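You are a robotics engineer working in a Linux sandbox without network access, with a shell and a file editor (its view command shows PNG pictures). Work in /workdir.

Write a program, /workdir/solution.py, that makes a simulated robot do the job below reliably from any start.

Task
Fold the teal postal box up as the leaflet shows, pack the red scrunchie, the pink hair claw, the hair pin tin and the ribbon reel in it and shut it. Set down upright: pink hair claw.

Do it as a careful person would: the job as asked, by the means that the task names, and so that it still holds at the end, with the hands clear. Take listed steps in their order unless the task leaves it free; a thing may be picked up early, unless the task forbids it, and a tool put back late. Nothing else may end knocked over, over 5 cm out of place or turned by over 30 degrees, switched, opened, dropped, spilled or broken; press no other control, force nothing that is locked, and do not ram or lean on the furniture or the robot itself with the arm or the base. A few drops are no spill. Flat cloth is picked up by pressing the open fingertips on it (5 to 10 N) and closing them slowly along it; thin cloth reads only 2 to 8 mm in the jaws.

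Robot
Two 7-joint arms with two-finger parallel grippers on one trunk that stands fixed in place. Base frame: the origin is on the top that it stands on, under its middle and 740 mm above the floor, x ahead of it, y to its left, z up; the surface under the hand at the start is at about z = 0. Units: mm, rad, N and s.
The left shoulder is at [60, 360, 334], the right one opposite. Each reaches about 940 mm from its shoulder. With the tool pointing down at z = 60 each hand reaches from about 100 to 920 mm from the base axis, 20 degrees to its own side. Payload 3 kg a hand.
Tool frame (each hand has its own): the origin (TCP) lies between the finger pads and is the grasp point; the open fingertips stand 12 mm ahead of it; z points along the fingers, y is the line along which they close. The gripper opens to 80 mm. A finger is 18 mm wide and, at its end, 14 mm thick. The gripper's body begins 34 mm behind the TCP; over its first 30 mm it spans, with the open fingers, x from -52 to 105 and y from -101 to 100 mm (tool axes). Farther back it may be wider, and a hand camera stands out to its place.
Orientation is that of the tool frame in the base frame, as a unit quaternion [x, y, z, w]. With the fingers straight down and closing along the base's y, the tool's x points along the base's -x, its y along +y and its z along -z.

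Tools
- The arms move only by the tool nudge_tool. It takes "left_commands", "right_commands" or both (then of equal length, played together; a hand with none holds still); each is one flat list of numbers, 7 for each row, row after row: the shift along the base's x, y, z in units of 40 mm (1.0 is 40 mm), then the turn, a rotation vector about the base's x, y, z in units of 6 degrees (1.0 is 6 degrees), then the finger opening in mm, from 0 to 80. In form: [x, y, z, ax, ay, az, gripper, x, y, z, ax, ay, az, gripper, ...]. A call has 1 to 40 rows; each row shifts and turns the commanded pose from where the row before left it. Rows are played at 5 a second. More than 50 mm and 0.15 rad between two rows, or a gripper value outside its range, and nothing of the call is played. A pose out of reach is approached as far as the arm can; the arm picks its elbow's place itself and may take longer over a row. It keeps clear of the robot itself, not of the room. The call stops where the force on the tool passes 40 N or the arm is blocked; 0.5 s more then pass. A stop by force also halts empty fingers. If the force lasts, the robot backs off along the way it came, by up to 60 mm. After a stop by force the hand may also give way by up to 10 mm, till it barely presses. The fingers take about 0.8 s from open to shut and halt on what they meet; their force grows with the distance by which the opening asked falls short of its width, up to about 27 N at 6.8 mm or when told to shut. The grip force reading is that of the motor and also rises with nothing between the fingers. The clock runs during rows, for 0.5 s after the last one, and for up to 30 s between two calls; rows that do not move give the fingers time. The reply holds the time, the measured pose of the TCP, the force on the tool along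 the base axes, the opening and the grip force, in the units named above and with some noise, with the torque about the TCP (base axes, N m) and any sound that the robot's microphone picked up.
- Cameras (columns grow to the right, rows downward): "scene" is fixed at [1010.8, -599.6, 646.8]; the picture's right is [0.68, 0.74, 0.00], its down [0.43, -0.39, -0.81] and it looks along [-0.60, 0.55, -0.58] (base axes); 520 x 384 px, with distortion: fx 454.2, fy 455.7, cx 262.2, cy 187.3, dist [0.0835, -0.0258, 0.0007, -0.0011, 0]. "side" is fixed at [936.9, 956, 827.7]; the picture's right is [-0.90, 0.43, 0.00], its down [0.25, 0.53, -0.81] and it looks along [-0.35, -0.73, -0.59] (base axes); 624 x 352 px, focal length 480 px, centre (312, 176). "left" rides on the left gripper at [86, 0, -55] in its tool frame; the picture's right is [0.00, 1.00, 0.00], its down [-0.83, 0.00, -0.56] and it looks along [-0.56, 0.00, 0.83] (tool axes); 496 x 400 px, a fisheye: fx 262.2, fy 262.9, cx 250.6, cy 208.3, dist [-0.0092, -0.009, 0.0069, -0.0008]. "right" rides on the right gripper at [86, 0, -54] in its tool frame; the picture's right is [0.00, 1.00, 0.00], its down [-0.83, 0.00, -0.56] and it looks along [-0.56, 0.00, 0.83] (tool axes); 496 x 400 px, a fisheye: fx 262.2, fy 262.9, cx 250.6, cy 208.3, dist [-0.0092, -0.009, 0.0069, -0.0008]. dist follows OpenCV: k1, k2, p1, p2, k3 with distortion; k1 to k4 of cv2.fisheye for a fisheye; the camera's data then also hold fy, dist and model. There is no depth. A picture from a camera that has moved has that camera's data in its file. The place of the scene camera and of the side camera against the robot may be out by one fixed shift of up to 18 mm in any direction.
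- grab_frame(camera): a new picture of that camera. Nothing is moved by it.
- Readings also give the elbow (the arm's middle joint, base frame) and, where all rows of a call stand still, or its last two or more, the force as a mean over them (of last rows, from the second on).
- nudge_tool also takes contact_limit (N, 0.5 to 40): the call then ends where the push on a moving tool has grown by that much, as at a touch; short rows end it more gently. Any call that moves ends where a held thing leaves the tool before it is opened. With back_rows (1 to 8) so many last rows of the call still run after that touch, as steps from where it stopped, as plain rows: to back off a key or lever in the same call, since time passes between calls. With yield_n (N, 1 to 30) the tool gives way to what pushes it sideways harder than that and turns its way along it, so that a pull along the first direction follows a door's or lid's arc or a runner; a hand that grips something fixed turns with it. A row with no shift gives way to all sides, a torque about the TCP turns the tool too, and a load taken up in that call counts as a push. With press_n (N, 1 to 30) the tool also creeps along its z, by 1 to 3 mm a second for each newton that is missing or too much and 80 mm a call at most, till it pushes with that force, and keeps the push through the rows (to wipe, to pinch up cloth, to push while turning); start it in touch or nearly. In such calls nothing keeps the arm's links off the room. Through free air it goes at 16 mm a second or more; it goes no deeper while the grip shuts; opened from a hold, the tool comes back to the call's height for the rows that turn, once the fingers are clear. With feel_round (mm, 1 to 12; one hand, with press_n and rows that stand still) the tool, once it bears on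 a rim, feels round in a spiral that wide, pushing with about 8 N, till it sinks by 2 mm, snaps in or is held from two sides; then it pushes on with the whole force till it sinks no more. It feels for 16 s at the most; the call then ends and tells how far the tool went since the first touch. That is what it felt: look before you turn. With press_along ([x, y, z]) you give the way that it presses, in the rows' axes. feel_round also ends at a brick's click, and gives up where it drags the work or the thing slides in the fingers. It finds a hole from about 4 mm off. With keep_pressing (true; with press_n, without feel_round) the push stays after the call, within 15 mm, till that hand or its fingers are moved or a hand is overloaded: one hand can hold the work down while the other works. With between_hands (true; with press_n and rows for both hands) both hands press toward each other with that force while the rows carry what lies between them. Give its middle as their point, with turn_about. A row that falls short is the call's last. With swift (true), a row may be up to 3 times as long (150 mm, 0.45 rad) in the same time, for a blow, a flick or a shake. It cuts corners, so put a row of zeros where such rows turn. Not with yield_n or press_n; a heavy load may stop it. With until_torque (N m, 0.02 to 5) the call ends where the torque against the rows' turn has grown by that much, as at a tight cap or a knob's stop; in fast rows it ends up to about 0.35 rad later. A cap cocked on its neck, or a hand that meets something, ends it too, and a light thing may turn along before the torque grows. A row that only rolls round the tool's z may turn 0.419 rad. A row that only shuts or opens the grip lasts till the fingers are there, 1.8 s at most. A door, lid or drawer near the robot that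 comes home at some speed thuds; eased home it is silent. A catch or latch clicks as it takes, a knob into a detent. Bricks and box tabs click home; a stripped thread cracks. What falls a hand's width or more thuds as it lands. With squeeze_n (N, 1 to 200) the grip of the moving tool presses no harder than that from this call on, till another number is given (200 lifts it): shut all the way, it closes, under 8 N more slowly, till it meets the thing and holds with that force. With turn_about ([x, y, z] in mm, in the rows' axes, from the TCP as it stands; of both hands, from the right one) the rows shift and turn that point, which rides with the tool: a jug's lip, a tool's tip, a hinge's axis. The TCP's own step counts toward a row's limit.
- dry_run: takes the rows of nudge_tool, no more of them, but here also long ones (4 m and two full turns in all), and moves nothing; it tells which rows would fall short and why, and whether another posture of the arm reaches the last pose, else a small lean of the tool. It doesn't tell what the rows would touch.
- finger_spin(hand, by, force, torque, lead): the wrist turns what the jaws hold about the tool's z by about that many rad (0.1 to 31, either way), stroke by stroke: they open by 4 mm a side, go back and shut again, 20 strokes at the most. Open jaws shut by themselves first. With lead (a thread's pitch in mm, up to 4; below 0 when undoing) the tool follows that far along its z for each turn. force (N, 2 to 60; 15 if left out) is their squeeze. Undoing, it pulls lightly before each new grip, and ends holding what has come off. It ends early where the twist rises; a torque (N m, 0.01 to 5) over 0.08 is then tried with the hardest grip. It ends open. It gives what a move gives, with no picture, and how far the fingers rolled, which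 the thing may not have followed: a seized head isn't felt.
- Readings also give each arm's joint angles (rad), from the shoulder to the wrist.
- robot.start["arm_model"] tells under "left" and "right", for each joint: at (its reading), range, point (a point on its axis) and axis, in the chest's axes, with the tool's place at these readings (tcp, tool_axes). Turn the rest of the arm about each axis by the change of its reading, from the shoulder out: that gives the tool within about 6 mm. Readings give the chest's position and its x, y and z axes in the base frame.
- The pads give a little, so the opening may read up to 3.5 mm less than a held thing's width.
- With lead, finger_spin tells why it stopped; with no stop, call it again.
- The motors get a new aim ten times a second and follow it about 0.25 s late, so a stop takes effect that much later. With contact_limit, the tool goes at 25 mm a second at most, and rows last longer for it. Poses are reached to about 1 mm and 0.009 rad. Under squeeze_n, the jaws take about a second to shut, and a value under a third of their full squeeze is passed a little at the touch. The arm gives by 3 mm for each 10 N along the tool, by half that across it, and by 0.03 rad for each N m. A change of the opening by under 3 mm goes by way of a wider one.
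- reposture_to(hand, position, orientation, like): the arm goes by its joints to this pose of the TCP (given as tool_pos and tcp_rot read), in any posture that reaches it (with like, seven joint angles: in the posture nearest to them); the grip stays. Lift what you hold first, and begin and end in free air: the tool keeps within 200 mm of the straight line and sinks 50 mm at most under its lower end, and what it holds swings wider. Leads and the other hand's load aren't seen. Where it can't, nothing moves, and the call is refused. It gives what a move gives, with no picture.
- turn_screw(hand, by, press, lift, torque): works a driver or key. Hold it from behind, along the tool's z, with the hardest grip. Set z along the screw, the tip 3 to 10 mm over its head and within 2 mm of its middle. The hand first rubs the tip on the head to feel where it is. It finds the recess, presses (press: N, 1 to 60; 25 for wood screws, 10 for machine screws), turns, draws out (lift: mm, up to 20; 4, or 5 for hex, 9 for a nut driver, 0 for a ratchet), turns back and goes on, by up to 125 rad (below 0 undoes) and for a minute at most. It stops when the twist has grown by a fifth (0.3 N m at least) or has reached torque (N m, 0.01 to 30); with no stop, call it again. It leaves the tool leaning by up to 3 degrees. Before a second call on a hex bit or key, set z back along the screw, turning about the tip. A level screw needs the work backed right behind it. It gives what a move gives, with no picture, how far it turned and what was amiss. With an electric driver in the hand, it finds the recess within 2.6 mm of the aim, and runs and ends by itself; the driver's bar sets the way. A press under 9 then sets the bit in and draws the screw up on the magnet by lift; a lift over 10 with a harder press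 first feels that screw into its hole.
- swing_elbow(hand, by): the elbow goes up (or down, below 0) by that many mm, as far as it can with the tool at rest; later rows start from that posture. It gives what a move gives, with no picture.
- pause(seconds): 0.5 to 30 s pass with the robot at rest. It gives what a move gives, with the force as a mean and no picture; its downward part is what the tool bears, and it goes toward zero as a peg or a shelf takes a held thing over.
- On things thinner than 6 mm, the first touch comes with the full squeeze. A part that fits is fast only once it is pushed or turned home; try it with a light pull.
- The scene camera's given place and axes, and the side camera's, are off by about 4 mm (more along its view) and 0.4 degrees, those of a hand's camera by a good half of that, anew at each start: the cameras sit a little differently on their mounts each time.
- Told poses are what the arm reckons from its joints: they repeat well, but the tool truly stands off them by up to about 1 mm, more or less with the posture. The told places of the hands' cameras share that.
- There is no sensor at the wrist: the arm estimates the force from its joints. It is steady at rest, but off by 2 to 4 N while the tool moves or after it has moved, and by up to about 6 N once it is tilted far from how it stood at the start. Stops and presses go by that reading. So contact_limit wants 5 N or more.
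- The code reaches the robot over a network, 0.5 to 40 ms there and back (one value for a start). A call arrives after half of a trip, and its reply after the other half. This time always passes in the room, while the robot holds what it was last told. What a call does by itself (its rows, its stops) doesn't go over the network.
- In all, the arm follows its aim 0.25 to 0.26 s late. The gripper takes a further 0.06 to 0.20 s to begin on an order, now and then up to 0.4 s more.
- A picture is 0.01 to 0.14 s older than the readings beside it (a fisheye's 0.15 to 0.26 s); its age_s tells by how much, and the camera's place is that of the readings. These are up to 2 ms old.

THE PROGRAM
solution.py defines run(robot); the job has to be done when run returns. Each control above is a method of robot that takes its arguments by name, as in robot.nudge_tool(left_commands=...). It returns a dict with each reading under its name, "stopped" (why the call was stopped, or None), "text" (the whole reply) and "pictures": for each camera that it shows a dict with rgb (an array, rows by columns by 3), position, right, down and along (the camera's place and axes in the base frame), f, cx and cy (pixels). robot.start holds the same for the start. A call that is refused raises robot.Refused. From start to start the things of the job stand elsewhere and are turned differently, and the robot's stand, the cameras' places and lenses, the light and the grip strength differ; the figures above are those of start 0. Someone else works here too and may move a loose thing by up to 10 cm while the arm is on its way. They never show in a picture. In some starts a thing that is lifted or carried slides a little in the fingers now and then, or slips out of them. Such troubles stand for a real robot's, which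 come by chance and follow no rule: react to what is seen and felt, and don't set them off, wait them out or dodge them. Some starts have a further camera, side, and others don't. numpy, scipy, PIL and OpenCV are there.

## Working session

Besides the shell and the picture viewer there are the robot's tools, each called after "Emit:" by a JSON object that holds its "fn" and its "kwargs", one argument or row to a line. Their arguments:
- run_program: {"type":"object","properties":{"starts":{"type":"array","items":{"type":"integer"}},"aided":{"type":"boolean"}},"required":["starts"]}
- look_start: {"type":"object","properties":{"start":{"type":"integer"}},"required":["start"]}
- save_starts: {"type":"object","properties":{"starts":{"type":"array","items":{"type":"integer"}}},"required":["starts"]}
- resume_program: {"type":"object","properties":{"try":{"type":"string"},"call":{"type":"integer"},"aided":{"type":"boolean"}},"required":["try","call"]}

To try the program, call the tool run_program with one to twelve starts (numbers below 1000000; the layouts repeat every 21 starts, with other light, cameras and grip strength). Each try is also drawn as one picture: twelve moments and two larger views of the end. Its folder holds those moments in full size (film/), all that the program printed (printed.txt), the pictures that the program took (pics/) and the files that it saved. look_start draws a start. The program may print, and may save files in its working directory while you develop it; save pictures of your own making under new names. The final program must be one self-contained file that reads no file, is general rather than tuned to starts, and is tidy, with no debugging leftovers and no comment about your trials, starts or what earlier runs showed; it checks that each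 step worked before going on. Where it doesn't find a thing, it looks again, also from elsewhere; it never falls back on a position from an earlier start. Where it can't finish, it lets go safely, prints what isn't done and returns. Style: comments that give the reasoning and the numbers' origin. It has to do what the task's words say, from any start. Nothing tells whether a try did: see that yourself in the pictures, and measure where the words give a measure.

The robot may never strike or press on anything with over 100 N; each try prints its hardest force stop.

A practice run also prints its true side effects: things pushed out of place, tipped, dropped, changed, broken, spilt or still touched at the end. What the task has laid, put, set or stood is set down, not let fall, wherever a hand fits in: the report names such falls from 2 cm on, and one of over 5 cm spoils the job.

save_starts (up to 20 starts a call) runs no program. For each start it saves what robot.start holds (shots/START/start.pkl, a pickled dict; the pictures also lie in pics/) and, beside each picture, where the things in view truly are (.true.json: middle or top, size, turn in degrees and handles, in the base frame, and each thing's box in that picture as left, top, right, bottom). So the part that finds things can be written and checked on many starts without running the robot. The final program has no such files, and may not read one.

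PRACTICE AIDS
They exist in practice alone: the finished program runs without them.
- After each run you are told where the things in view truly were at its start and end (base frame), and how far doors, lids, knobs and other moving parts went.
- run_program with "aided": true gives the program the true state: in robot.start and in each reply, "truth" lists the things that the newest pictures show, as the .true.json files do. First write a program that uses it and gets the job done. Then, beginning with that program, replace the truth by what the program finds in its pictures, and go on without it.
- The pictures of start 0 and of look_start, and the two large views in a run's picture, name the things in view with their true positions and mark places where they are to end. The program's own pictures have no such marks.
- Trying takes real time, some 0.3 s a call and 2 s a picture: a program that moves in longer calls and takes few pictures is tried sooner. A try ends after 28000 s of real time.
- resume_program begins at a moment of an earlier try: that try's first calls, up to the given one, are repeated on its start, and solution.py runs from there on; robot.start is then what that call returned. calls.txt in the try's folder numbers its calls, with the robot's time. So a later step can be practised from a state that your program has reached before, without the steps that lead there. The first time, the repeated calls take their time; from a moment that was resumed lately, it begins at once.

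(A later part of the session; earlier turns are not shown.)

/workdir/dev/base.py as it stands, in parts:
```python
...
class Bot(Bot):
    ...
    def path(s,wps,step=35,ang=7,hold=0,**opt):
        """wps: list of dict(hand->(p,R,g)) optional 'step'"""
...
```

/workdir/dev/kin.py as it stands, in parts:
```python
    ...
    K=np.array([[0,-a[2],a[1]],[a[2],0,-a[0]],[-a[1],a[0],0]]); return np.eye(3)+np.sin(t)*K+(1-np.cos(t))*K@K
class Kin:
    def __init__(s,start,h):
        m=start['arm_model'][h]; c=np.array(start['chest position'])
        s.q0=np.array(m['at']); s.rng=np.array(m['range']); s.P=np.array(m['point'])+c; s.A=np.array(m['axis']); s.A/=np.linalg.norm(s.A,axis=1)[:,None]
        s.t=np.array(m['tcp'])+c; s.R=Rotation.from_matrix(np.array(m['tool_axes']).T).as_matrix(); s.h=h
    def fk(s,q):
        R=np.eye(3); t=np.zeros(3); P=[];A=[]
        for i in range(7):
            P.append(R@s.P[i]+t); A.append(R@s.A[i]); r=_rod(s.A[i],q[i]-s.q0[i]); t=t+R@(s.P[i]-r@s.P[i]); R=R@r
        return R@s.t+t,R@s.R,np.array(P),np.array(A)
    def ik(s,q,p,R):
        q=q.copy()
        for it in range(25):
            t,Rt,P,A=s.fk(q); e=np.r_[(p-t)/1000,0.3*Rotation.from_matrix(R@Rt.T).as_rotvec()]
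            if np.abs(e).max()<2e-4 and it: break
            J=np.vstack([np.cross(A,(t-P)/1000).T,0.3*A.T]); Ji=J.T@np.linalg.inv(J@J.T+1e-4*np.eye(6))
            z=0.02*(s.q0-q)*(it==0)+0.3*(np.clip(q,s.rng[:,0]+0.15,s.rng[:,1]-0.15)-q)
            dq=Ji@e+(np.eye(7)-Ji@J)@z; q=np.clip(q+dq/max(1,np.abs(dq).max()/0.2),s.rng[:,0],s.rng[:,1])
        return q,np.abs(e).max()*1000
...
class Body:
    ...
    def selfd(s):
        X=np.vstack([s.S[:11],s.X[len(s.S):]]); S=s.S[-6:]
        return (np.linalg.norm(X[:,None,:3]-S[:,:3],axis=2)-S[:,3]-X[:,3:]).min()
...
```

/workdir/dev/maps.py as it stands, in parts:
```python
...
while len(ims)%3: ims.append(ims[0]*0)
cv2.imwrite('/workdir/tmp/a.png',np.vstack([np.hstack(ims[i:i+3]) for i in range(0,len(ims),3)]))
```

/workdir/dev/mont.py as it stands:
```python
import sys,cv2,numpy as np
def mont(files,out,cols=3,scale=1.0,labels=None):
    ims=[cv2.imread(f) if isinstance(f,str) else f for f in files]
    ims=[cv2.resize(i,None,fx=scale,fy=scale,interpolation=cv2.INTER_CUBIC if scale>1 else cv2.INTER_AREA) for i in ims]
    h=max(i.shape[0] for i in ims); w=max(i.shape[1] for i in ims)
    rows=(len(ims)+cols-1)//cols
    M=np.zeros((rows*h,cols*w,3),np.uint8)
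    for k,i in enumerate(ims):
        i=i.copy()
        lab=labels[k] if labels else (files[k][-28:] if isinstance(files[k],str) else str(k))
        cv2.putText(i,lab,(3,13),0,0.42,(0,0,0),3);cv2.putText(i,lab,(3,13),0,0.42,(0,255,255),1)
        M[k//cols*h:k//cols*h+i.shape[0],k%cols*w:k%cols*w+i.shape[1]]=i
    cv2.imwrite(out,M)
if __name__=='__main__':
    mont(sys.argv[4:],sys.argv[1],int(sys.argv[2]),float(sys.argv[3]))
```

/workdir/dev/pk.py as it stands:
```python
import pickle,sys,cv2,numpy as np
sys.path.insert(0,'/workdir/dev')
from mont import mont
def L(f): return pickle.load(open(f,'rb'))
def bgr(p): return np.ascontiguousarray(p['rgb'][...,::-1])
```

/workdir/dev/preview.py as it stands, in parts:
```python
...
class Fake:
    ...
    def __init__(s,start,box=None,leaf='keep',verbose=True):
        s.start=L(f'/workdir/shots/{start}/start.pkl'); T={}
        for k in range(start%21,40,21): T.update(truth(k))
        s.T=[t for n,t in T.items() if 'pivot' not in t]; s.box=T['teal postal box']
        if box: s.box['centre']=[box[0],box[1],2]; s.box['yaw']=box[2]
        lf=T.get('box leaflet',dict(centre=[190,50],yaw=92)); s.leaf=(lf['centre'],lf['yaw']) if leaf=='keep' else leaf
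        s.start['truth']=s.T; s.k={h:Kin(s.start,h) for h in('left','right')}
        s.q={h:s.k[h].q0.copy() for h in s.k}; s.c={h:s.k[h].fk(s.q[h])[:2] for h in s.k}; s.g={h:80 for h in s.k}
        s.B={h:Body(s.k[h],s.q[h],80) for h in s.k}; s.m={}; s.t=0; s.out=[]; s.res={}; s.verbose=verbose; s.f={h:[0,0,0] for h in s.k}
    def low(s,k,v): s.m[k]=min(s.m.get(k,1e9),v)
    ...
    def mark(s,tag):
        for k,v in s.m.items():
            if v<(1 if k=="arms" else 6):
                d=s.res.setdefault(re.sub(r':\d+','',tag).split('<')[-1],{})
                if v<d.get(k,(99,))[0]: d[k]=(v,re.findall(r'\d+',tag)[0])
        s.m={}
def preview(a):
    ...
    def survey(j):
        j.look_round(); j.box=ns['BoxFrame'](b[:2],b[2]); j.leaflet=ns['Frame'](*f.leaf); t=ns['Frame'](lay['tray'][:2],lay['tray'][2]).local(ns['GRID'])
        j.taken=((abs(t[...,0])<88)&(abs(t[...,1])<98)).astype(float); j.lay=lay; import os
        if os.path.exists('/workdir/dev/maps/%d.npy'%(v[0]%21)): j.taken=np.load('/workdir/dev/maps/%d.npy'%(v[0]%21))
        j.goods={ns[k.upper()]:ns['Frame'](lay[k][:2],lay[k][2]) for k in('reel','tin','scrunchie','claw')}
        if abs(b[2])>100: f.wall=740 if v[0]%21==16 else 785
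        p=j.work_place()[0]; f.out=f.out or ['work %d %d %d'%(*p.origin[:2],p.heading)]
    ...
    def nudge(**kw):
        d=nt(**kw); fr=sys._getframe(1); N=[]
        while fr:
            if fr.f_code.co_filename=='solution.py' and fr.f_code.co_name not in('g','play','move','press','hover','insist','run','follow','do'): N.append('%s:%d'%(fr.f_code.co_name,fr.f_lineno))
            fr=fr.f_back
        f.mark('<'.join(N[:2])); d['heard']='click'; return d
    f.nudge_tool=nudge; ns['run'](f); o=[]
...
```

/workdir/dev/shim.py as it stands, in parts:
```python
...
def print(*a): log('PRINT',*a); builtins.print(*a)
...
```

View /workdir/runs/077_start5/film.png

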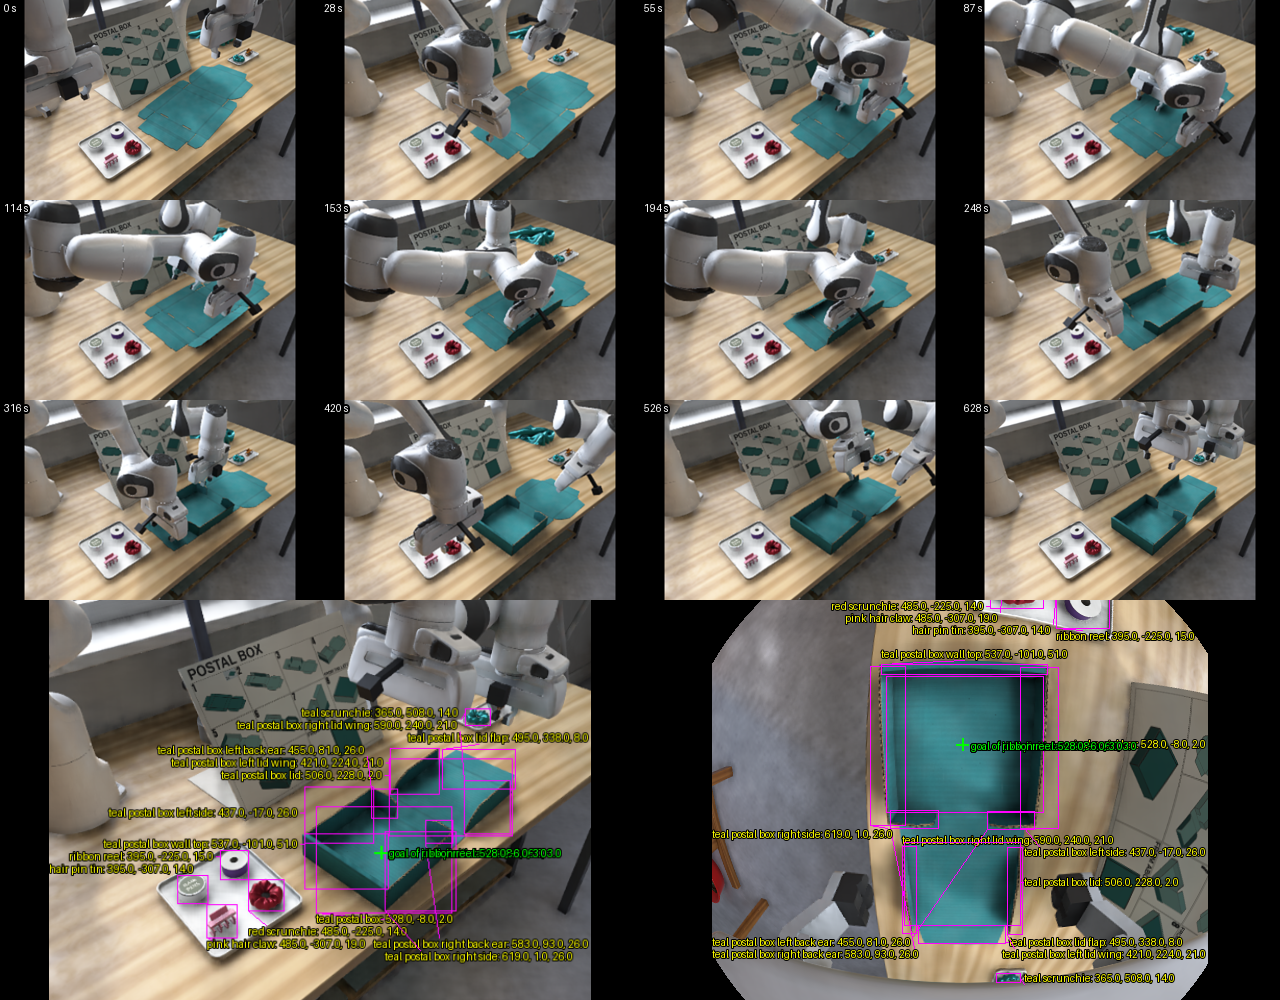

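```bash
cd /workdir; cat dev/h.py; python3 dev/h.py 077_start5 27 58 | cut -c1-150; sed -n '30,37p' runs/077_start5/calls.txt | cut -c1-200
```

```text
import sys,glob; sys.path.insert(0,'/workdir/dev')
from pk import *; import numpy as np
a=sys.argv[1:]; run=sorted(glob.glob('/workdir/runs/%s*'%('' if a[0]=='-' else a[0])))[-1]
def H(f):
    f=open(f,'rb')
    while f.peek(1): yield pickle.load(f)
for n,d in H(run+'/hist.pkl'):
    if int(a[1])<=n<=int(a[2]):
        print(n,'t%.1f'%d['t'],*[f"{h[0]} {d[h+'_tool_pos']} f{d[h+'_force']} g{d[h+'_grip_width']}" for h in (a[3:] or ('left','right'))])
28 t55.1 l [447.6, 71.9, 20.0] f[-1.6, -1.7, 0.9] g80.0 r [659.5, 69.1, 97.5] f[0.4, 0.8, 2.4] g0.0
29 t56.4 l [447.2, 72.5, 17.6] f[-2.0, -2.8, 7.3] g79.8 r [659.3, 69.3, 97.5] f[0.3, 0.7, 2.5] g0.0
30 t58.1 l [447.2, 72.5, 17.4] f[-4.4, -2.4, 19.8] g79.8 r [659.3, 69.2, 97.6] f[0.1, 0.6, 2.4] g0.0
31 t59.6 l [447.2, 72.5, 17.4] f[-4.1, -2.3, 19.5] g79.8 r [681.3, 70.7, 14.8] f[-0.3, 1.4, 0.5] g0.0
32 t61.8 l [447.2, 72.5, 17.4] f[-3.5, -2.2, 19.6] g79.8 r [681.1, 70.6, 11.0] f[0.1, 1.9, 1.0] g0.0
33 t63.1 l [447.2, 72.5, 17.4] f[-4.0, -1.8, 20.2] g79.8 r [681.6, 70.5, 11.8] f[0.2, 2.0, 1.2] g0.0
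34 t64.4 l [446.8, 72.4, 17.4] f[-4.4, -1.4, 19.9] g79.8 r [678.1, 69.3, 13.3] f[7.6, 4.5, -0.1] g0.0
35 t65.7 l [445.4, 72.1, 17.5] f[-9.5, -0.7, 21.2] g79.8 r [676.5, 67.5, 14.9] f[15.4, 4.2, -0.3] g0.0
36 t67.7 l [444.2, 72.0, 17.7] f[-1.7, -1.0, 2.4] g80.0 r [671.7, 66.6, 31.6] f[-1.5, 1.3, 1.7] g0.0
37 t70.0 l [441.1, 71.7, 114.6] f[-0.9, -0.6, -1.0] g80.0 r [671.6, 66.6, 31.3] f[-1.1, 1.3, 1.7] g0.0
38 t71.9 l [441.3, 71.6, 114.4] f[-0.5, -0.9, -0.1] g80.0 r [671.4, 66.3, 111.7] f[-1.0, 1.2, 0.9] g13.9
39 t75.2 l [516.4, 443.7, 142.0] f[-0.4, -1.0, -0.1] g80.0 r [521.5, 113.2, 263.8] f[-0.4, 1.5, -0.5] g80.0
41 t78.8 l [444.8, 71.2, 99.9] f[-1.2, -0.4, 0.4] g80.0 r [654.4, 66.5, 97.1] f[-0.5, 0.5, 1.1] g0.0
43 t80.3 l [443.9, 72.3, 20.4] f[-0.2, -0.2, 0.6] g80.0 r [654.7, 66.3, 97.3] f[-0.5, 0.9, 1.2] g0.0
44 t81.6 l [443.8, 72.2, 17.6] f[0.2, 0.1, 7.1] g80.0 r [654.6, 66.4, 97.3] f[-0.4, 1.2, 0.9] g0.0
45 t83.3 l [443.8, 72.2, 17.3] f[-0.5, 0.2, 19.4] g80.0 r [654.6, 66.4, 97.4] f[0.0, 1.0, 0.6] g0.0
46 t84.6 l [443.8, 72.2, 17.3] f[-0.8, 0.8, 19.8] g80.0 r [673.9, 65.8, 15.4] f[-0.2, 2.5, 1.4] g0.0
47 t86.9 l [443.8, 72.2, 17.3] f[-0.2, 0.3, 19.7] g80.0 r [674.0, 66.0, 11.2] f[-0.5, 2.6, 2.6] g0.0
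48 t88.2 l [443.8, 72.2, 17.3] f[-0.5, 0.8, 19.7] g80.0 r [673.8, 66.1, 12.1] f[-0.8, 2.5, 1.7] g0.0
49 t89.5 l [443.4, 72.1, 17.3] f[-1.0, 0.4, 19.6] g80.0 r [673.4, 65.2, 13.5] f[7.5, 3.9, 1.6] g0.0
50 t90.8 l [441.5, 71.9, 17.4] f[-5.0, 0.8, 20.4] g80.0 r [670.6, 63.1, 15.8] f[15.0, 4.0, 1.8] g0.0
51 t93.8 l [440.7, 71.7, 17.4] f[-7.3, 0.7, 21.3] g80.0 r [652.6, 61.9, 45.9] f[9.2, -1.1, 2.5] g0.0
52 t94.5 l [440.8, 71.8, 17.4] f[-7.5, 0.7, 22.0] g80.0 r [650.9, 62.0, 47.3] f[5.9, 0.3, -1.2] g0.0
53 t95.4 l [441.2, 71.9, 17.4] f[-6.1, 0.0, 20.6] g80.0 r [670.3, 67.6, 41.7] f[-0.6, 1.2, 1.1] g0.0
54 t97.3 l [441.3, 71.9, 17.4] f[-6.5, 0.7, 21.0] g80.0 r [674.3, 66.1, 11.4] f[0.1, 0.4, 0.3] g0.0
55 t98.6 l [441.3, 71.9, 17.4] f[-6.5, 0.6, 21.7] g80.0 r [669.4, 65.7, 11.8] f[9.7, 6.9, -4.5] g0.0
56 t99.9 l [441.3, 71.9, 17.4] f[-6.0, 0.4, 21.3] g80.0 r [669.2, 65.6, 11.8] f[17.2, 10.9, -7.1] g0.0
57 t102.5 l [441.4, 71.9, 17.4] f[-5.3, 0.1, 20.8] g80.0 r [652.2, 63.7, 34.4] f[5.7, 1.6, 1.5] g0.0
58 t103.2 l [441.4, 71.9, 17.4] f[-5.6, 0.2, 21.1] g80.0 r [651.8, 63.7, 34.7] f[5.5, 1.1, 0.6] g0.0
30 58.1 s nudge_tool
31 59.6 s nudge_tool
32 61.8 s nudge_tool
33 63.1 s nudge_tool
34 64.4 s nudge_tool
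35 65.7 s nudge_tool
36 67.7 s nudge_tool
37 70.0 s nudge_tool
```

```bash
cd /workdir; cat > dev/near.py <<'E'
import sys,glob; sys.path.insert(0,'/workdir/dev')
from pk import *; from kin import *
np.set_printoptions(precision=2,suppress=True,linewidth=200)
a=sys.argv[1:]; run=sorted(glob.glob('/workdir/runs/%s*'%a[0]))[-1]
def H(f):
    f=open(f,'rb')
    while f.peek(1): yield pickle.load(f)
st=L('/workdir/shots/0/start.pkl'); K={h:Kin(st,h) for h in('left','right')}
for n,d in H(run+'/hist.pkl'):
    if str(n) in a[1:]:
        B={h:Body(K[h],np.array(d[h+'_joint angles']),d[h+'_grip_width']) for h in K}
        l,r=B['left'],B['right']; D=np.linalg.norm(l.X[:,None,:3]-r.X[:,:3],axis=2)-l.X[:,3:]-r.X[:,3]; i,j=np.unravel_index(D.argmin(),D.shape)
        print(n,'arms %.0f'%D.min(),l.X[i].round(),r.X[j].round(),'self %.0f %.0f'%(l.selfd(),r.selfd()),'xmax',[(b.M[(b.M[:,0]+b.M[:,3]).argmax()]).round() for b in(l,r)])
        print('  ',d['left_joint angles'],d['right_joint angles']); print('  ',[x[:300] for x in d['text'].split('\n') if 'short' in x or 'stopped' in x or 'leant' in x])
E
python3 dev/near.py 077_start5 36 51 52 57 58 252 286 291 292;  python3 dev/near.py 077_start0 55 56 106; python3 dev/near.py 077_start2 68 93 298 300; python3 dev/h.py 077_start5 277 293 | cut -c1-150
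```

```text
36 arms 20 [430.  57. 253.  58.] [562.  30. 237.  58.] self 283 462 xmax [array([546.,  75.,  57.,   0.]), array([781.,  62., 102.,   0.])]
   [0.173, 0.555, 0.511, 2.361, 1.419, 0.082, -2.325] [0.099, 1.222, 0.789, 1.225, -0.902, 1.026, -2.217]
   ['stopped in row 8 (left hand): the arm was blocked (hand on something outside); the commanded pose is now the measured one']
51 arms 16 [427.  57. 253.  58.] [551.  12. 252.  58.] self 281 444 xmax [array([542.,  73.,  57.,   0.]), array([762.,  57., 115.,   0.])]
   [0.129, 0.567, 0.559, 2.367, 1.414, 0.061, -2.34] [-0.12, 1.435, 1.218, 1.314, -1.346, 1.267, -2.068]
   ["right hand out of reach, approached as far as the arm can: row 10 (row 10: the arm would meet the robot's body; short by 4.0 mm and 0.0 rad)"]
52 arms 15 [427.  57. 253.  58.] [550.  12. 254.  58.] self 281 443 xmax [array([542.,  74.,  57.,   0.]), array([761.,  57., 116.,   0.])]
   [0.129, 0.567, 0.559, 2.367, 1.415, 0.059, -2.34] [-0.122, 1.431, 1.218, 1.319, -1.342, 1.269, -2.066]
   []
57 arms 14 [429.  58. 252.  58.] [550.  12. 240.  58.] self 281 444 xmax [array([543.,  75.,  57.,   0.]), array([761.,  59., 104.,   0.])]
   [0.127, 0.569, 0.559, 2.365, 1.419, 0.058, -2.34] [-0.154, 1.607, 1.395, 1.302, -1.567, 1.384, -2.053]
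   ["right hand out of reach, approached as far as the arm can: row 8 (row 8: the arm would meet the robot's body; short by 3.0 mm and 0.0 rad)"]
58 arms 14 [429.  58. 252.  58.] [550.  11. 241.  58.] self 281 444 xmax [array([543.,  75.,  57.,   0.]), array([761.,  59., 104.,   0.])]
   [0.127, 0.569, 0.559, 2.365, 1.419, 0.058, -2.34] [-0.155, 1.606, 1.395, 1.304, -1.567, 1.386, -2.053]
   ["right hand out of reach, approached as far as the arm can: row 1 (row 1: the arm would meet the robot's body; short by 8.0 mm and 0.017 rad)"]
252 arms 61 [548. 290. 270.  58.] [477. 266. 155.  18.] self 345 410 xmax [array([737., 283.,  91.,   0.]), array([506., 194.,  79.,   0.])]
   [-0.705, 0.838, 0.817, 1.995, -0.562, 0.799, -2.639] [1.173, 0.88, -0.234, 1.696, -0.354, 0.384, 1.293]
   ['stopped in row 2 (right hand): the force on the tool passed its limit at 40 N (the readings are from after the stop); the commanded pose is now the measured one']
286 arms -1 [443. 248. 249.  58.] [518. 172. 219.  54.] self 222 447 xmax [array([585., 340., 149.,   0.]), array([619., 176., 116.,   0.])]
   [-2.393, -0.405, 2.557, 2.574, 0.766, 0.312, -2.014] [0.627, 0.981, 0.3, 1.492, -0.209, 0.59, -0.723]
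   ['the left forearm leant on something, up to 5 N']
291 arms -5 [446. 250. 236.  58.] [518. 172. 220.  54.] self 223 447 xmax [array([584., 343., 135.,   0.]), array([619., 176., 116.,   0.])]
   [-2.489, -0.436, 2.653, 2.559, 0.801, 0.276, -2.054] [0.627, 0.981, 0.3, 1.491, -0.208, 0.59, -0.721]
   ["left hand out of reach, approached as far as the arm can: row 7 (row 7: the arm would meet the robot's body; short by 2.0 mm and 0.0 rad)"]
292 arms -5 [446. 249. 235.  58.] [518. 172. 220.  54.] self 223 447 xmax [array([584., 342., 134.,   0.]), array([619., 176., 116.,   0.])]
   [-2.489, -0.436, 2.655, 2.56, 0.801, 0.276, -2.054] [0.627, 0.981, 0.3, 1.491, -0.208, 0.59, -0.721]
   ["left hand out of reach, approached as far as the arm can: row 1 (row 1: the arm would meet the robot's body; short by 8.0 mm and 0.0 rad)"]
55 arms 10 [415.  23. 253.  58.] [528. -32. 250.  58.] self 294 409 xmax [array([531.,  37.,  58.,   0.]), array([738.,  17., 114.,   0.])]
   [0.442, 0.532, 0.326, 2.321, 1.531, 0.157, -2.337] [-0.258, 1.346, 1.176, 1.543, -1.33, 1.189, -1.988]
   ["right hand out of reach, approached as far as the arm can: row 10 (row 10: the arm would meet the robot's body; short by 4.0 mm and 0.0 rad)"]
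56 arms 15 [415.  23. 253.  58.] [534. -32. 256.  58.] self 294 412 xmax [array([531.,  37.,  58.,   0.]), array([743.,  16., 119.,   0.])]
   [0.442, 0.532, 0.326, 2.321, 1.531, 0.157, -2.337] [-0.257, 1.346, 1.183, 1.527, -1.316, 1.197, -2.004]
   []
106 arms 166 [399. 196. 223.  58.] [409.   4. 107.   0.] self 245 224 xmax [array([609., 202.,  76.,   0.]), array([537., -93.,  99.,   0.])]
   [0.178, 0.469, 0.086, 2.454, -0.168, 0.222, -1.133] [0.4, 0.382, 0.157, 2.522, -0.234, 0.239, 2.007]
   ['stopped in row 6 (left hand): the force on the tool passed its limit at 40 N (the readings are from after the stop); the commanded pose is now the measured one']
68 arms 92 [534. 117. 247.  58.] [402. -45. 253.  58.] self 378 260 xmax [array([744.,  77., 117.,   0.]), array([ 504., -121.,  103.,    0.])]
   [-0.482, 1.309, 1.168, 1.721, -1.286, 0.983, -1.641] [0.283, 0.513, 0.476, 2.407, 1.571, 0.126, -2.485]
   ['the left forearm leant on something, up to 52 N', 'stopped in row 5 (left hand): the arm was blocked (forearm on something outside); the commanded pose is now the measured one']
93 arms 60 [493. -33.  69.   0.] [435. -47.  80.   0.] self 371 163 xmax [array([656., -22.,  66.,   0.]), array([436., -71.,  80.,   0.])]
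   [-0.333, 1.311, 1.14, 1.768, -1.196, 1.147, -1.845] [0.618, 0.4, 0.12, 2.651, -0.45, 0.106, -2.011]
   ['stopped in row 8 (right hand): the force on the tool passed its limit at 40 N (the readings are from after the stop); the commanded pose is now the measured one']
298 arms -5 [ 489. -154.  220.   54.] [ 460. -250.  257.   58.] self 427 204 xmax [array([ 590., -150.,  117.,    0.]), array([ 541., -278.,   63.,    0.])]
   [0.71, 0.881, 0.202, 1.663, -0.073, 0.478, -0.7] [-2.159, -0.466, 2.414, 2.581, 1.484, 0.635, -2.642]
   ['right hand out of reach, approached as far as the arm can: row 11 (row 11: the arm would meet the other arm; short by 5.0 mm and 0.0 rad)']
300 arms -5 [ 489. -154.  220.   54.] [ 460. -250.  257.   58.] self 427 204 xmax [array([ 590., -150.,  117.,    0.]), array([ 541., -278.,   63.,    0.])]
   [0.71, 0.881, 0.202, 1.663, -0.073, 0.478, -0.7] [-2.159, -0.466, 2.414, 2.581, 1.484, 0.635, -2.642]
   ['right hand out of reach, approached as far as the arm can: row 1 (row 1: the arm would meet the other arm; short by 6.0 mm and 0.0 rad)']
278 t578.3 l [476.0, 364.7, 97.1] f[-0.2, -0.6, -0.9] g0.0 r [511.9, 208.1, 18.7] f[-0.1, 1.2, 1.9] g80.0
279 t579.6 l [476.0, 364.6, 97.1] f[-0.2, -0.4, -0.9] g0.0 r [512.3, 208.2, 16.2] f[-1.7, -0.1, 6.1] g80.0
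280 t581.3 l [476.0, 364.7, 97.2] f[-0.4, -0.4, -1.1] g0.0 r [513.2, 209.0, 16.3] f[-5.5, -5.1, 20.0] g80.0
281 t582.9 l [479.8, 368.7, 15.3] f[-0.7, 0.9, 0.5] g0.0 r [513.3, 209.1, 16.3] f[-3.4, -2.0, 18.9] g80.0
282 t585.2 l [480.1, 368.6, 12.4] f[-2.2, 5.1, 5.7] g0.0 r [513.3, 209.1, 16.3] f[-3.5, -2.6, 18.7] g80.0
283 t586.5 l [480.1, 368.6, 12.9] f[-0.8, 5.1, -0.5] g0.0 r [513.3, 209.1, 16.3] f[-3.6, -3.2, 19.0] g80.0
284 t587.8 l [480.1, 368.5, 12.9] f[-1.0, 8.4, -0.1] g0.0 r [513.3, 209.0, 16.3] f[-3.5, -3.2, 19.0] g80.0
285 t589.1 l [480.1, 367.6, 13.0] f[-0.8, 11.9, -0.6] g0.0 r [513.5, 208.6, 16.4] f[-3.5, -4.4, 19.6] g80.0
286 t591.8 l [481.4, 354.2, 43.4] f[-1.9, 5.6, 1.2] g0.0 r [513.9, 207.5, 16.1] f[-4.7, -8.2, 21.1] g80.0
287 t592.7 l [480.1, 365.3, 41.0] f[-1.1, -3.2, -0.3] g0.0 r [514.2, 207.9, 16.2] f[-3.7, -6.6, 19.8] g80.0
288 t594.7 l [479.2, 368.3, 12.9] f[1.4, -1.8, 0.4] g0.0 r [514.2, 208.0, 16.2] f[-3.5, -6.3, 20.0] g80.0
289 t596.0 l [479.6, 365.3, 13.7] f[-1.1, 10.6, 3.2] g0.0 r [514.4, 208.3, 16.2] f[-3.4, -6.1, 19.8] g80.0
290 t597.3 l [479.7, 365.1, 13.9] f[-3.6, 12.5, 3.4] g0.0 r [514.4, 208.2, 16.2] f[-3.3, -6.0, 19.4] g80.0
291 t599.2 l [480.4, 356.7, 28.5] f[-0.8, 3.2, -0.9] g0.0 r [514.5, 208.2, 16.2] f[-3.3, -6.4, 19.6] g80.0
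292 t599.9 l [480.4, 356.7, 28.5] f[-0.7, 2.9, -0.9] g0.0 r [514.5, 208.2, 16.2] f[-3.3, -6.4, 19.7] g80.0
293 t602.0 l [480.5, 354.9, 109.9] f[0.5, -1.2, -2.7] g13.9 r [514.5, 208.3, 16.2] f[-2.8, -6.6, 20.2] g80.0
```

```bash
cd /workdir; cat > dev/jplot.py <<'E'
import sys,glob; sys.path.insert(0,'/workdir/dev')
from pk import *; import numpy as np, cv2
def H(f):
    f=open(f,'rb')
    while f.peek(1): yield pickle.load(f)
rows=[]
for a in sys.argv[1:]:
    run=sorted(glob.glob('/workdir/runs/%s*'%a))[-1]; D=list(H(run+'/hist.pkl'))
    for h in('left','right'):
        im=np.full((150,1300,3),255,np.uint8); cv2.line(im,(0,75),(1300,75),(200,200,200)); cv2.line(im,(0,149),(1300,149),(0,0,0))
        for n in range(0,520,50): cv2.line(im,(int(n*2.6),0),(int(n*2.6),150),(220,220,220)); cv2.putText(im,str(n),(int(n*2.6),146),0,.35,(0,0,0))
        for j,c in((1,(0,150,0)),(2,(0,0,255)),(4,(255,0,0)),(5,(0,170,220)),(6,(150,150,150))):
            cv2.polylines(im,[np.int32([(n*2.6,75-24*d[h+'_joint angles'][j]) for n,d in D])],False,c,1,cv2.LINE_AA)
        cv2.putText(im,a+' '+h,(1120,14),0,.45,(0,0,0)); rows.append(im)
cv2.imwrite('/workdir/tmp/a.png',np.vstack(rows))
E
python3 dev/jplot.py 077_start5 077_start0 077_start2; python3 - <<'E'
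import sys; sys.path.insert(0,'/workdir/dev')
from pk import *
s=L('/workdir/shots/0/start.pkl'); 
for h in('left','right'): print(s['arm_model'][h])
E
```

```text
{'at': [0.64019, 0.06056, 0.07941, 2.0169, -0.00524, 1.06448, 0.72466], 'range': [[-2.86234, 2.86234], [-1.72788, 1.72788], [-2.86234, 2.86234], [0.10472, 3.03687], [-2.86234, 2.86234], [-0.57596, 3.12414], [-3.64774, 2.07694]], 'point': [[60.0, 360.0, 0.0], [60.0, 360.0, 0.0], [75.3, 348.6, 315.5], [137.3, 294.3, 310.5], [419.6, 46.2, 196.4], [419.6, 46.2, 196.4], [485.6, -12.0, 89.4]], 'axis': [[0.0, 0.0, -1.0], [0.5974, 0.802, 0.0], [-0.0485, 0.0361, -0.9982], [0.659, 0.7521, -0.0048], [-0.6562, 0.5781, 0.485], [0.6609, 0.7504, -0.0002], [0.0001, 0.0001, 1.0]], 'slides': [False, False, False, False, False, False, False], 'tcp': [485.6, -12.0, -10.6], 'tool_axes': [[-1.0, -0.0027, 0.0001], [-0.0027, 1.0, -0.0001], [-0.0001, -0.0001, -1.0]]}
{'at': [-0.27018, -0.40125, 0.0075, 2.56197, 0.00367, 0.98105, -0.26546], 'range': [[-2.86234, 2.86234], [-1.72788, 1.72788], [-2.86234, 2.86234], [0.10472, 3.03687], [-2.86234, 2.86234], [-0.57596, 3.12414], [-3.64774, 2.07694]], 'point': [[60.0, -360.0, 0.0], [60.0, -360.0, 0.0], [-58.9, -327.1, 290.9], [14.4, -346.7, 323.2], [366.7, -442.1, 178.1], [366.7, -442.1, 178.1], [451.6, -465.2, 71.1]], 'axis': [[0.0, 0.0, 1.0], [0.2669, 0.9637, 0.0], [-0.3764, 0.1042, 0.9206], [0.2603, 0.9655, -0.0029], [0.8019, -0.2178, -0.5563], [0.2623, 0.965, 0.0002], [0.0, 0.0002, -1.0]], 'slides': [False, False, False, False, False, False, False], 'tcp': [451.6, -465.2, -28.9], 'tool_axes': [[-1.0, 0.0, 0.0], [0.0, 1.0, 0.0002], [0.0, 0.0002, -1.0]]}
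```

View /workdir/tmp/a.png

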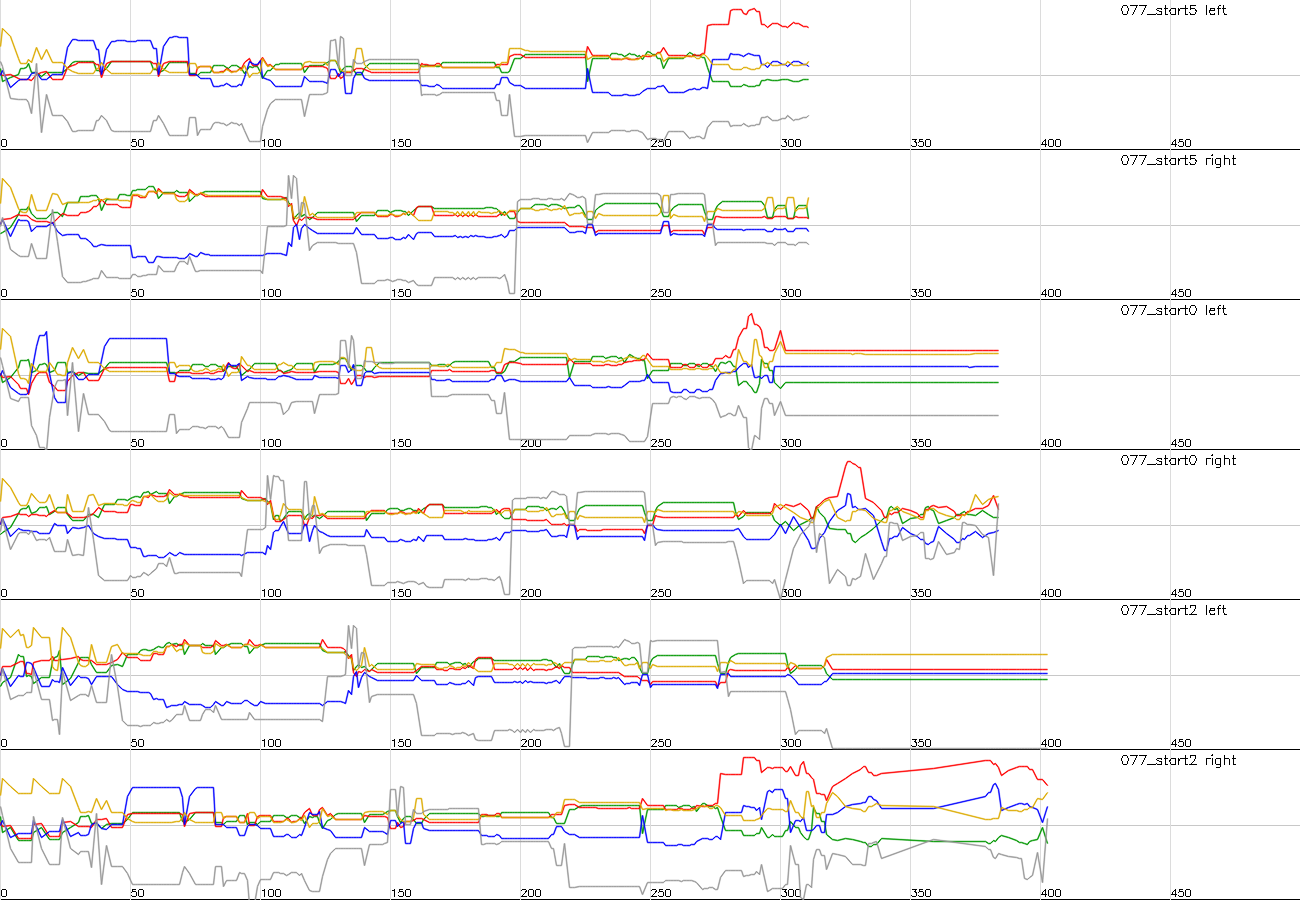

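```bash
cd /workdir; ls runs/077_start2/film; cat dev/show.py; python3 - <<'E'
import sys; sys.path.insert(0,'/workdir/dev')
from pk import *
f=open('/workdir/runs/077_start2/hist.pkl','rb')
while f.peek(1):
    n,d=pickle.load(f)
    if n in(66,68,79,80): print(n,d['left_elbow'],d['left_tool_pos'],d['left_tcp_rot'],d['left_force'])
E
```

```text
00_0s.png
01_33s.png
02_65s.png
03_111s.png
04_141s.png
05_190s.png
06_239s.png
07_307s.png
08_390s.png
09_542s.png
10_672s.png
11_806s.png
import sys,glob; sys.path.insert(0,'/workdir/dev')
from pk import *; import cv2,numpy as np
# show.py [run] scale cols pattern... (pkl snaps or film frames)
a=sys.argv[1:]; run=sorted(glob.glob('/workdir/runs/%s*'%('' if a[0]=='-' else a[0])))[-1]; sc=float(a[1]); cols=int(a[2]); ims=[]
for p in a[3:]:
    crop=None
    if ':' in p: p,c=p.split(':'); crop=[int(x) for x in c.split(',')]
    for f in sorted(glob.glob(f'{run}/{p}')):
        im=np.ascontiguousarray(L(f)[0]['rgb'][:,:,::-1]) if f.endswith('pkl') else cv2.imread(f)
        if crop: im=im[crop[1]:crop[3],crop[0]:crop[2]]
        im=cv2.resize(im,None,fx=sc,fy=sc,interpolation=cv2.INTER_CUBIC if sc>1 else cv2.INTER_AREA); cv2.putText(im,f.split('/')[-1][:-4],(3,12),0,0.45,(0,255,255),1); ims.append(im)
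h=max(i.shape[0] for i in ims); w=max(i.shape[1] for i in ims); out=np.zeros((h*-(-len(ims)//cols),w*min(cols,len(ims)),3),np.uint8)
for k,i in enumerate(ims): out[k//cols*h:k//cols*h+i.shape[0],k%cols*w:k%cols*w+i.shape[1]]=i
cv2.imwrite('/workdir/tmp/a.png',out); print(out.shape)
66 [377.9, 380.0, 407.1] [608.8, -28.3, 111.7] [1.0, 0.014, 0.002, -0.001] [1.2, 0.3, 0.0]
68 [373.1, 438.0, 384.1] [639.1, 35.3, 52.1] [0.977, 0.195, -0.007, 0.085] [0.5, 0.5, 0.9]
79 [362.1, 459.9, 407.8] [552.7, 30.0, 43.9] [0.978, 0.191, -0.009, 0.086] [7.9, 0.3, 3.2]
80 [362.0, 459.9, 407.1] [550.2, 29.8, 41.3] [0.978, 0.191, -0.008, 0.087] [9.9, 0.9, 4.8]
```

View /workdir/runs/077_start2/film.png

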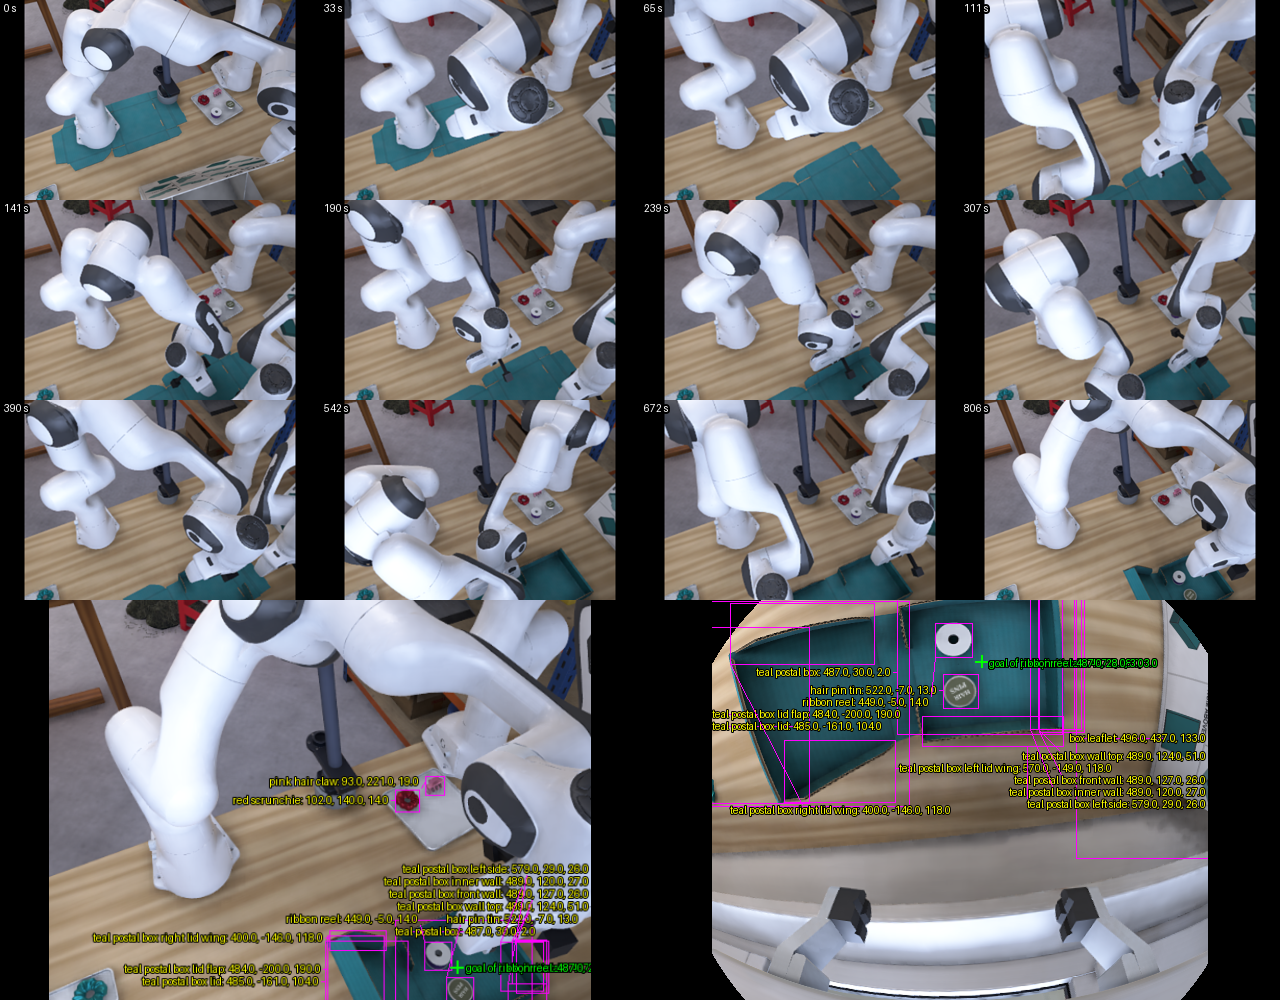

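```bash
cd /workdir; python3 - <<'E'
import sys; sys.path.insert(0,'dev'); from sub import *
sub('dev/kin.py',"z=0.02*(s.q0-q)*(it==0)+0.3*","z=np.eye(7)[2]*(J3-q[2])*0.7*(it<4)+0.3*")
sub('dev/kin.py',"class Kin:","import os; J3=float(os.environ.get('J3',0))\nclass Kin:")
sub('dev/preview.py','(1 if k=="arms" else 6)','(int(os.environ.get("ARMS",25)) if k=="arms" else 6)')
sub('dev/preview.py',"d=s.res.setdefault(re.sub(r':\\d+','',tag).split('<')[-1],{})","d=s.res.setdefault(s.step+':'+re.sub(r':\\d+','',tag).split('<')[0],{})")
sub('dev/preview.py',"            fr=fr.f_back\n","            if fr.f_code.co_name=='insist': f.step=''.join(w[:4] for w in fr.f_locals['what'].split()[-2:])\n            fr=fr.f_back\n")
sub('dev/preview.py',"s.m={}; s.t=0;","s.step=''; s.m={}; s.t=0;")
sub('dev/preview.py',"j.lay=lay; import os","j.lay=lay")
sub('dev/preview.py',"[:700]","[:1100]")
E
ARMS=45 python3 dev/preview.py 5 0 2 16; echo; J3=0.35 ARMS=45 python3 dev/preview.py 5 2
```

```text
5 t=501 work 525 73 5 farside:raise_side arms=-30@912; farside:hold arms=6@845; farside:lift_edge arms=-2@872; farside:view_box arms=25@677; nearside:raise_side arms=6@901; nearside:hold arms=1@848; nearside:lift_edge arms=-11@878; nearside:view_box arms=26@677; fronwall:roll_front arms=-19@996; fronwall:square_sides arms=13@1027; fronwall:hold arms=-19@845; fronwall:seat_tabs arms=-6@1037; nearwing:hold arms=28@848; nearwing:lift_edge arms=1@878; nearwing:fold_over arms=21@1073; farwing:fold_wing arms=29@1090; farwing:hold arms=44@845; farwing:lift_edge arms=42@872; farwing:fold_over arms=37@1077; theflap:fold_flap arms=12@1109; theflap:hold arms=16@845; theflap:lift_edge arms=5@872; theflap:fold_over arms=-4@1077; backwall:raise_back arms=21@1148; backwall:push_lid_up arms=37@1129; thelid:shut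 arms=7@1186; thelid:view_box arms=38@677
0 t=501 work 517 38 4 farside:raise_side arms=-26@912; farside:hold arms=12@845; farside:lift_edge arms=6@872; farside:view_box arms=31@677; nearside:raise_side arms=6@901; nearside:hold arms=1@848; nearside:lift_edge arms=-11@878; nearside:view_box arms=25@677; fronwall:roll_front arms=-19@996; fronwall:square_sides arms=13@1027; fronwall:hold arms=-19@845; fronwall:seat_tabs arms=-6@1037; nearwing:hold arms=29@848; nearwing:lift_edge arms=5@878; nearwing:fold_over arms=25@1073; farwing:fold_wing arms=29@1091; farwing:hold arms=41@845; farwing:lift_edge arms=38@872; farwing:fold_over arms=37@1077; theflap:fold_flap arms=15@1109; theflap:hold arms=18@845; theflap:lift_edge arms=7@872; theflap:fold_over arms=-6@1077; backwall:raise_back arms=21@1148; backwall:push_lid_up arms=37@1129; thelid:shut arms=7@1186; thelid:view_box arms=38@677
2 t=603 work 485 -50 180 farside:raise_side arms=-36@912; farside:hold arms=-2@845; farside:lift_edge arms=-3@872; farside:view_box arms=17@677; nearside:raise_side arms=6@901; nearside:hold arms=3@848; nearside:lift_edge arms=-9@878; nearside:view_box arms=25@677; fronwall:roll_front arms=3@988; fronwall:square_sides arms=13@1027; fronwall:hold arms=11@845; fronwall:seat_tabs arms=19@1053; nearwing:hold arms=31@848; nearwing:lift_edge arms=5@878; nearwing:fold_over arms=24@1073; farwing:fold_wing arms=33@1091; farwing:hold arms=41@845; farwing:lift_edge arms=22@861; theflap:fold_flap arms=19@1109; theflap:hold arms=23@845; theflap:lift_edge arms=11@872; theflap:fold_over arms=-6@1077; backwall:raise_back arms=21@1148; thelid:shut arms=7@1186; thelid:view_box arms=38@677; leafback:carry_leaflet lelbow=-1@812
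16 t=605 work 435 -50 180 intoreac:drag arms=39@754; farside:raise_side arms=-46@912; farside:hold arms=-15@845; farside:lift_edge arms=-18@872; farside:view_box arms=5@677; nearside:raise_side arms=-2@912 rj7=0@912; nearside:hold arms=3@848; nearside:lift_edge arms=-8@878; nearside:view_box arms=26@677; fronwall:roll_front arms=4@988 lj7=0@988 lREACH=-1@988; fronwall:square_sides arms=13@1027; fronwall:hold arms=11@845; fronwall:seat_tabs arms=19@1053; nearwing:hold arms=42@848; nearwing:lift_edge arms=20@878; nearwing:fold_over arms=39@1073; farwing:fold_wing arms=29@1091; farwing:hold arms=35@845; farwing:lift_edge arms=22@861; theflap:fold_flap arms=25@1109; theflap:hold arms=29@845; theflap:lift_edge arms=16@872; theflap:fold_over arms=-9@1077; backwall:raise_back arms=21@1148; thelid:shut arms=7@1186; thelid:view_box arms=38@677; leafplac:view_box lpole=-10@677; leafback:carry_leaflet lelbow=-4@812

5 t=501 work 525 73 5 farside:raise_side arms=-12@912; farside:hold arms=6@845; farside:lift_edge arms=6@872; farside:view_box arms=33@677; nearside:raise_side arms=9@901; nearside:hold arms=9@845; nearside:lift_edge arms=-1@878; nearside:view_box arms=36@677; fronears:fold_ear rj7=0@934; backears:fold_ear lj7=0@934; fronwall:roll_front arms=-19@996; fronwall:square_sides arms=13@1027; fronwall:hold arms=-19@845; fronwall:seat_tabs arms=-6@1037; nearwing:hold arms=41@848; nearwing:lift_edge arms=26@878; nearwing:fold_over arms=40@1077; nearwing:fold_wing arms=40@1099; farwing:fold_wing arms=25@1091; farwing:hold arms=36@845; farwing:lift_edge arms=30@861; farwing:fold_over arms=36@1077; theflap:fold_flap arms=41@1109; theflap:lift_edge arms=37@878; theflap:fold_over arms=2@1077; backwall:raise_back arms=21@1148; backwall:push_lid_up arms=37@1129; thelid:shut arms=7@1186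; thelid:view_box arms=38@677
2 t=603 work 485 -50 180 farside:raise_side arms=-12@912; farside:hold arms=-1@845; farside:lift_edge arms=-2@872; farside:view_box arms=27@677; nearside:raise_side arms=12@901; nearside:hold arms=12@845; nearside:lift_edge arms=4@878; nearside:view_box arms=38@677; fronears:fold_ear lj7=0@934; backears:fold_ear rj7=0@934; fronwall:roll_front arms=3@988; fronwall:square_sides arms=13@1027; fronwall:hold arms=11@845; fronwall:seat_tabs arms=19@1053; nearwing:hold arms=42@848; nearwing:lift_edge arms=26@878; nearwing:fold_over arms=40@1073; farwing:fold_wing arms=25@1091; farwing:hold arms=32@845; farwing:lift_edge arms=27@872; farwing:fold_over arms=39@1077; theflap:fold_over arms=-1@1077; theflap:fold_flap arms=40@1116; backwall:raise_back arms=21@1148; thelid:shut arms=7@1186; thelid:view_box arms=38@677; leafback:carry_leaflet lelbow=-2@812
```

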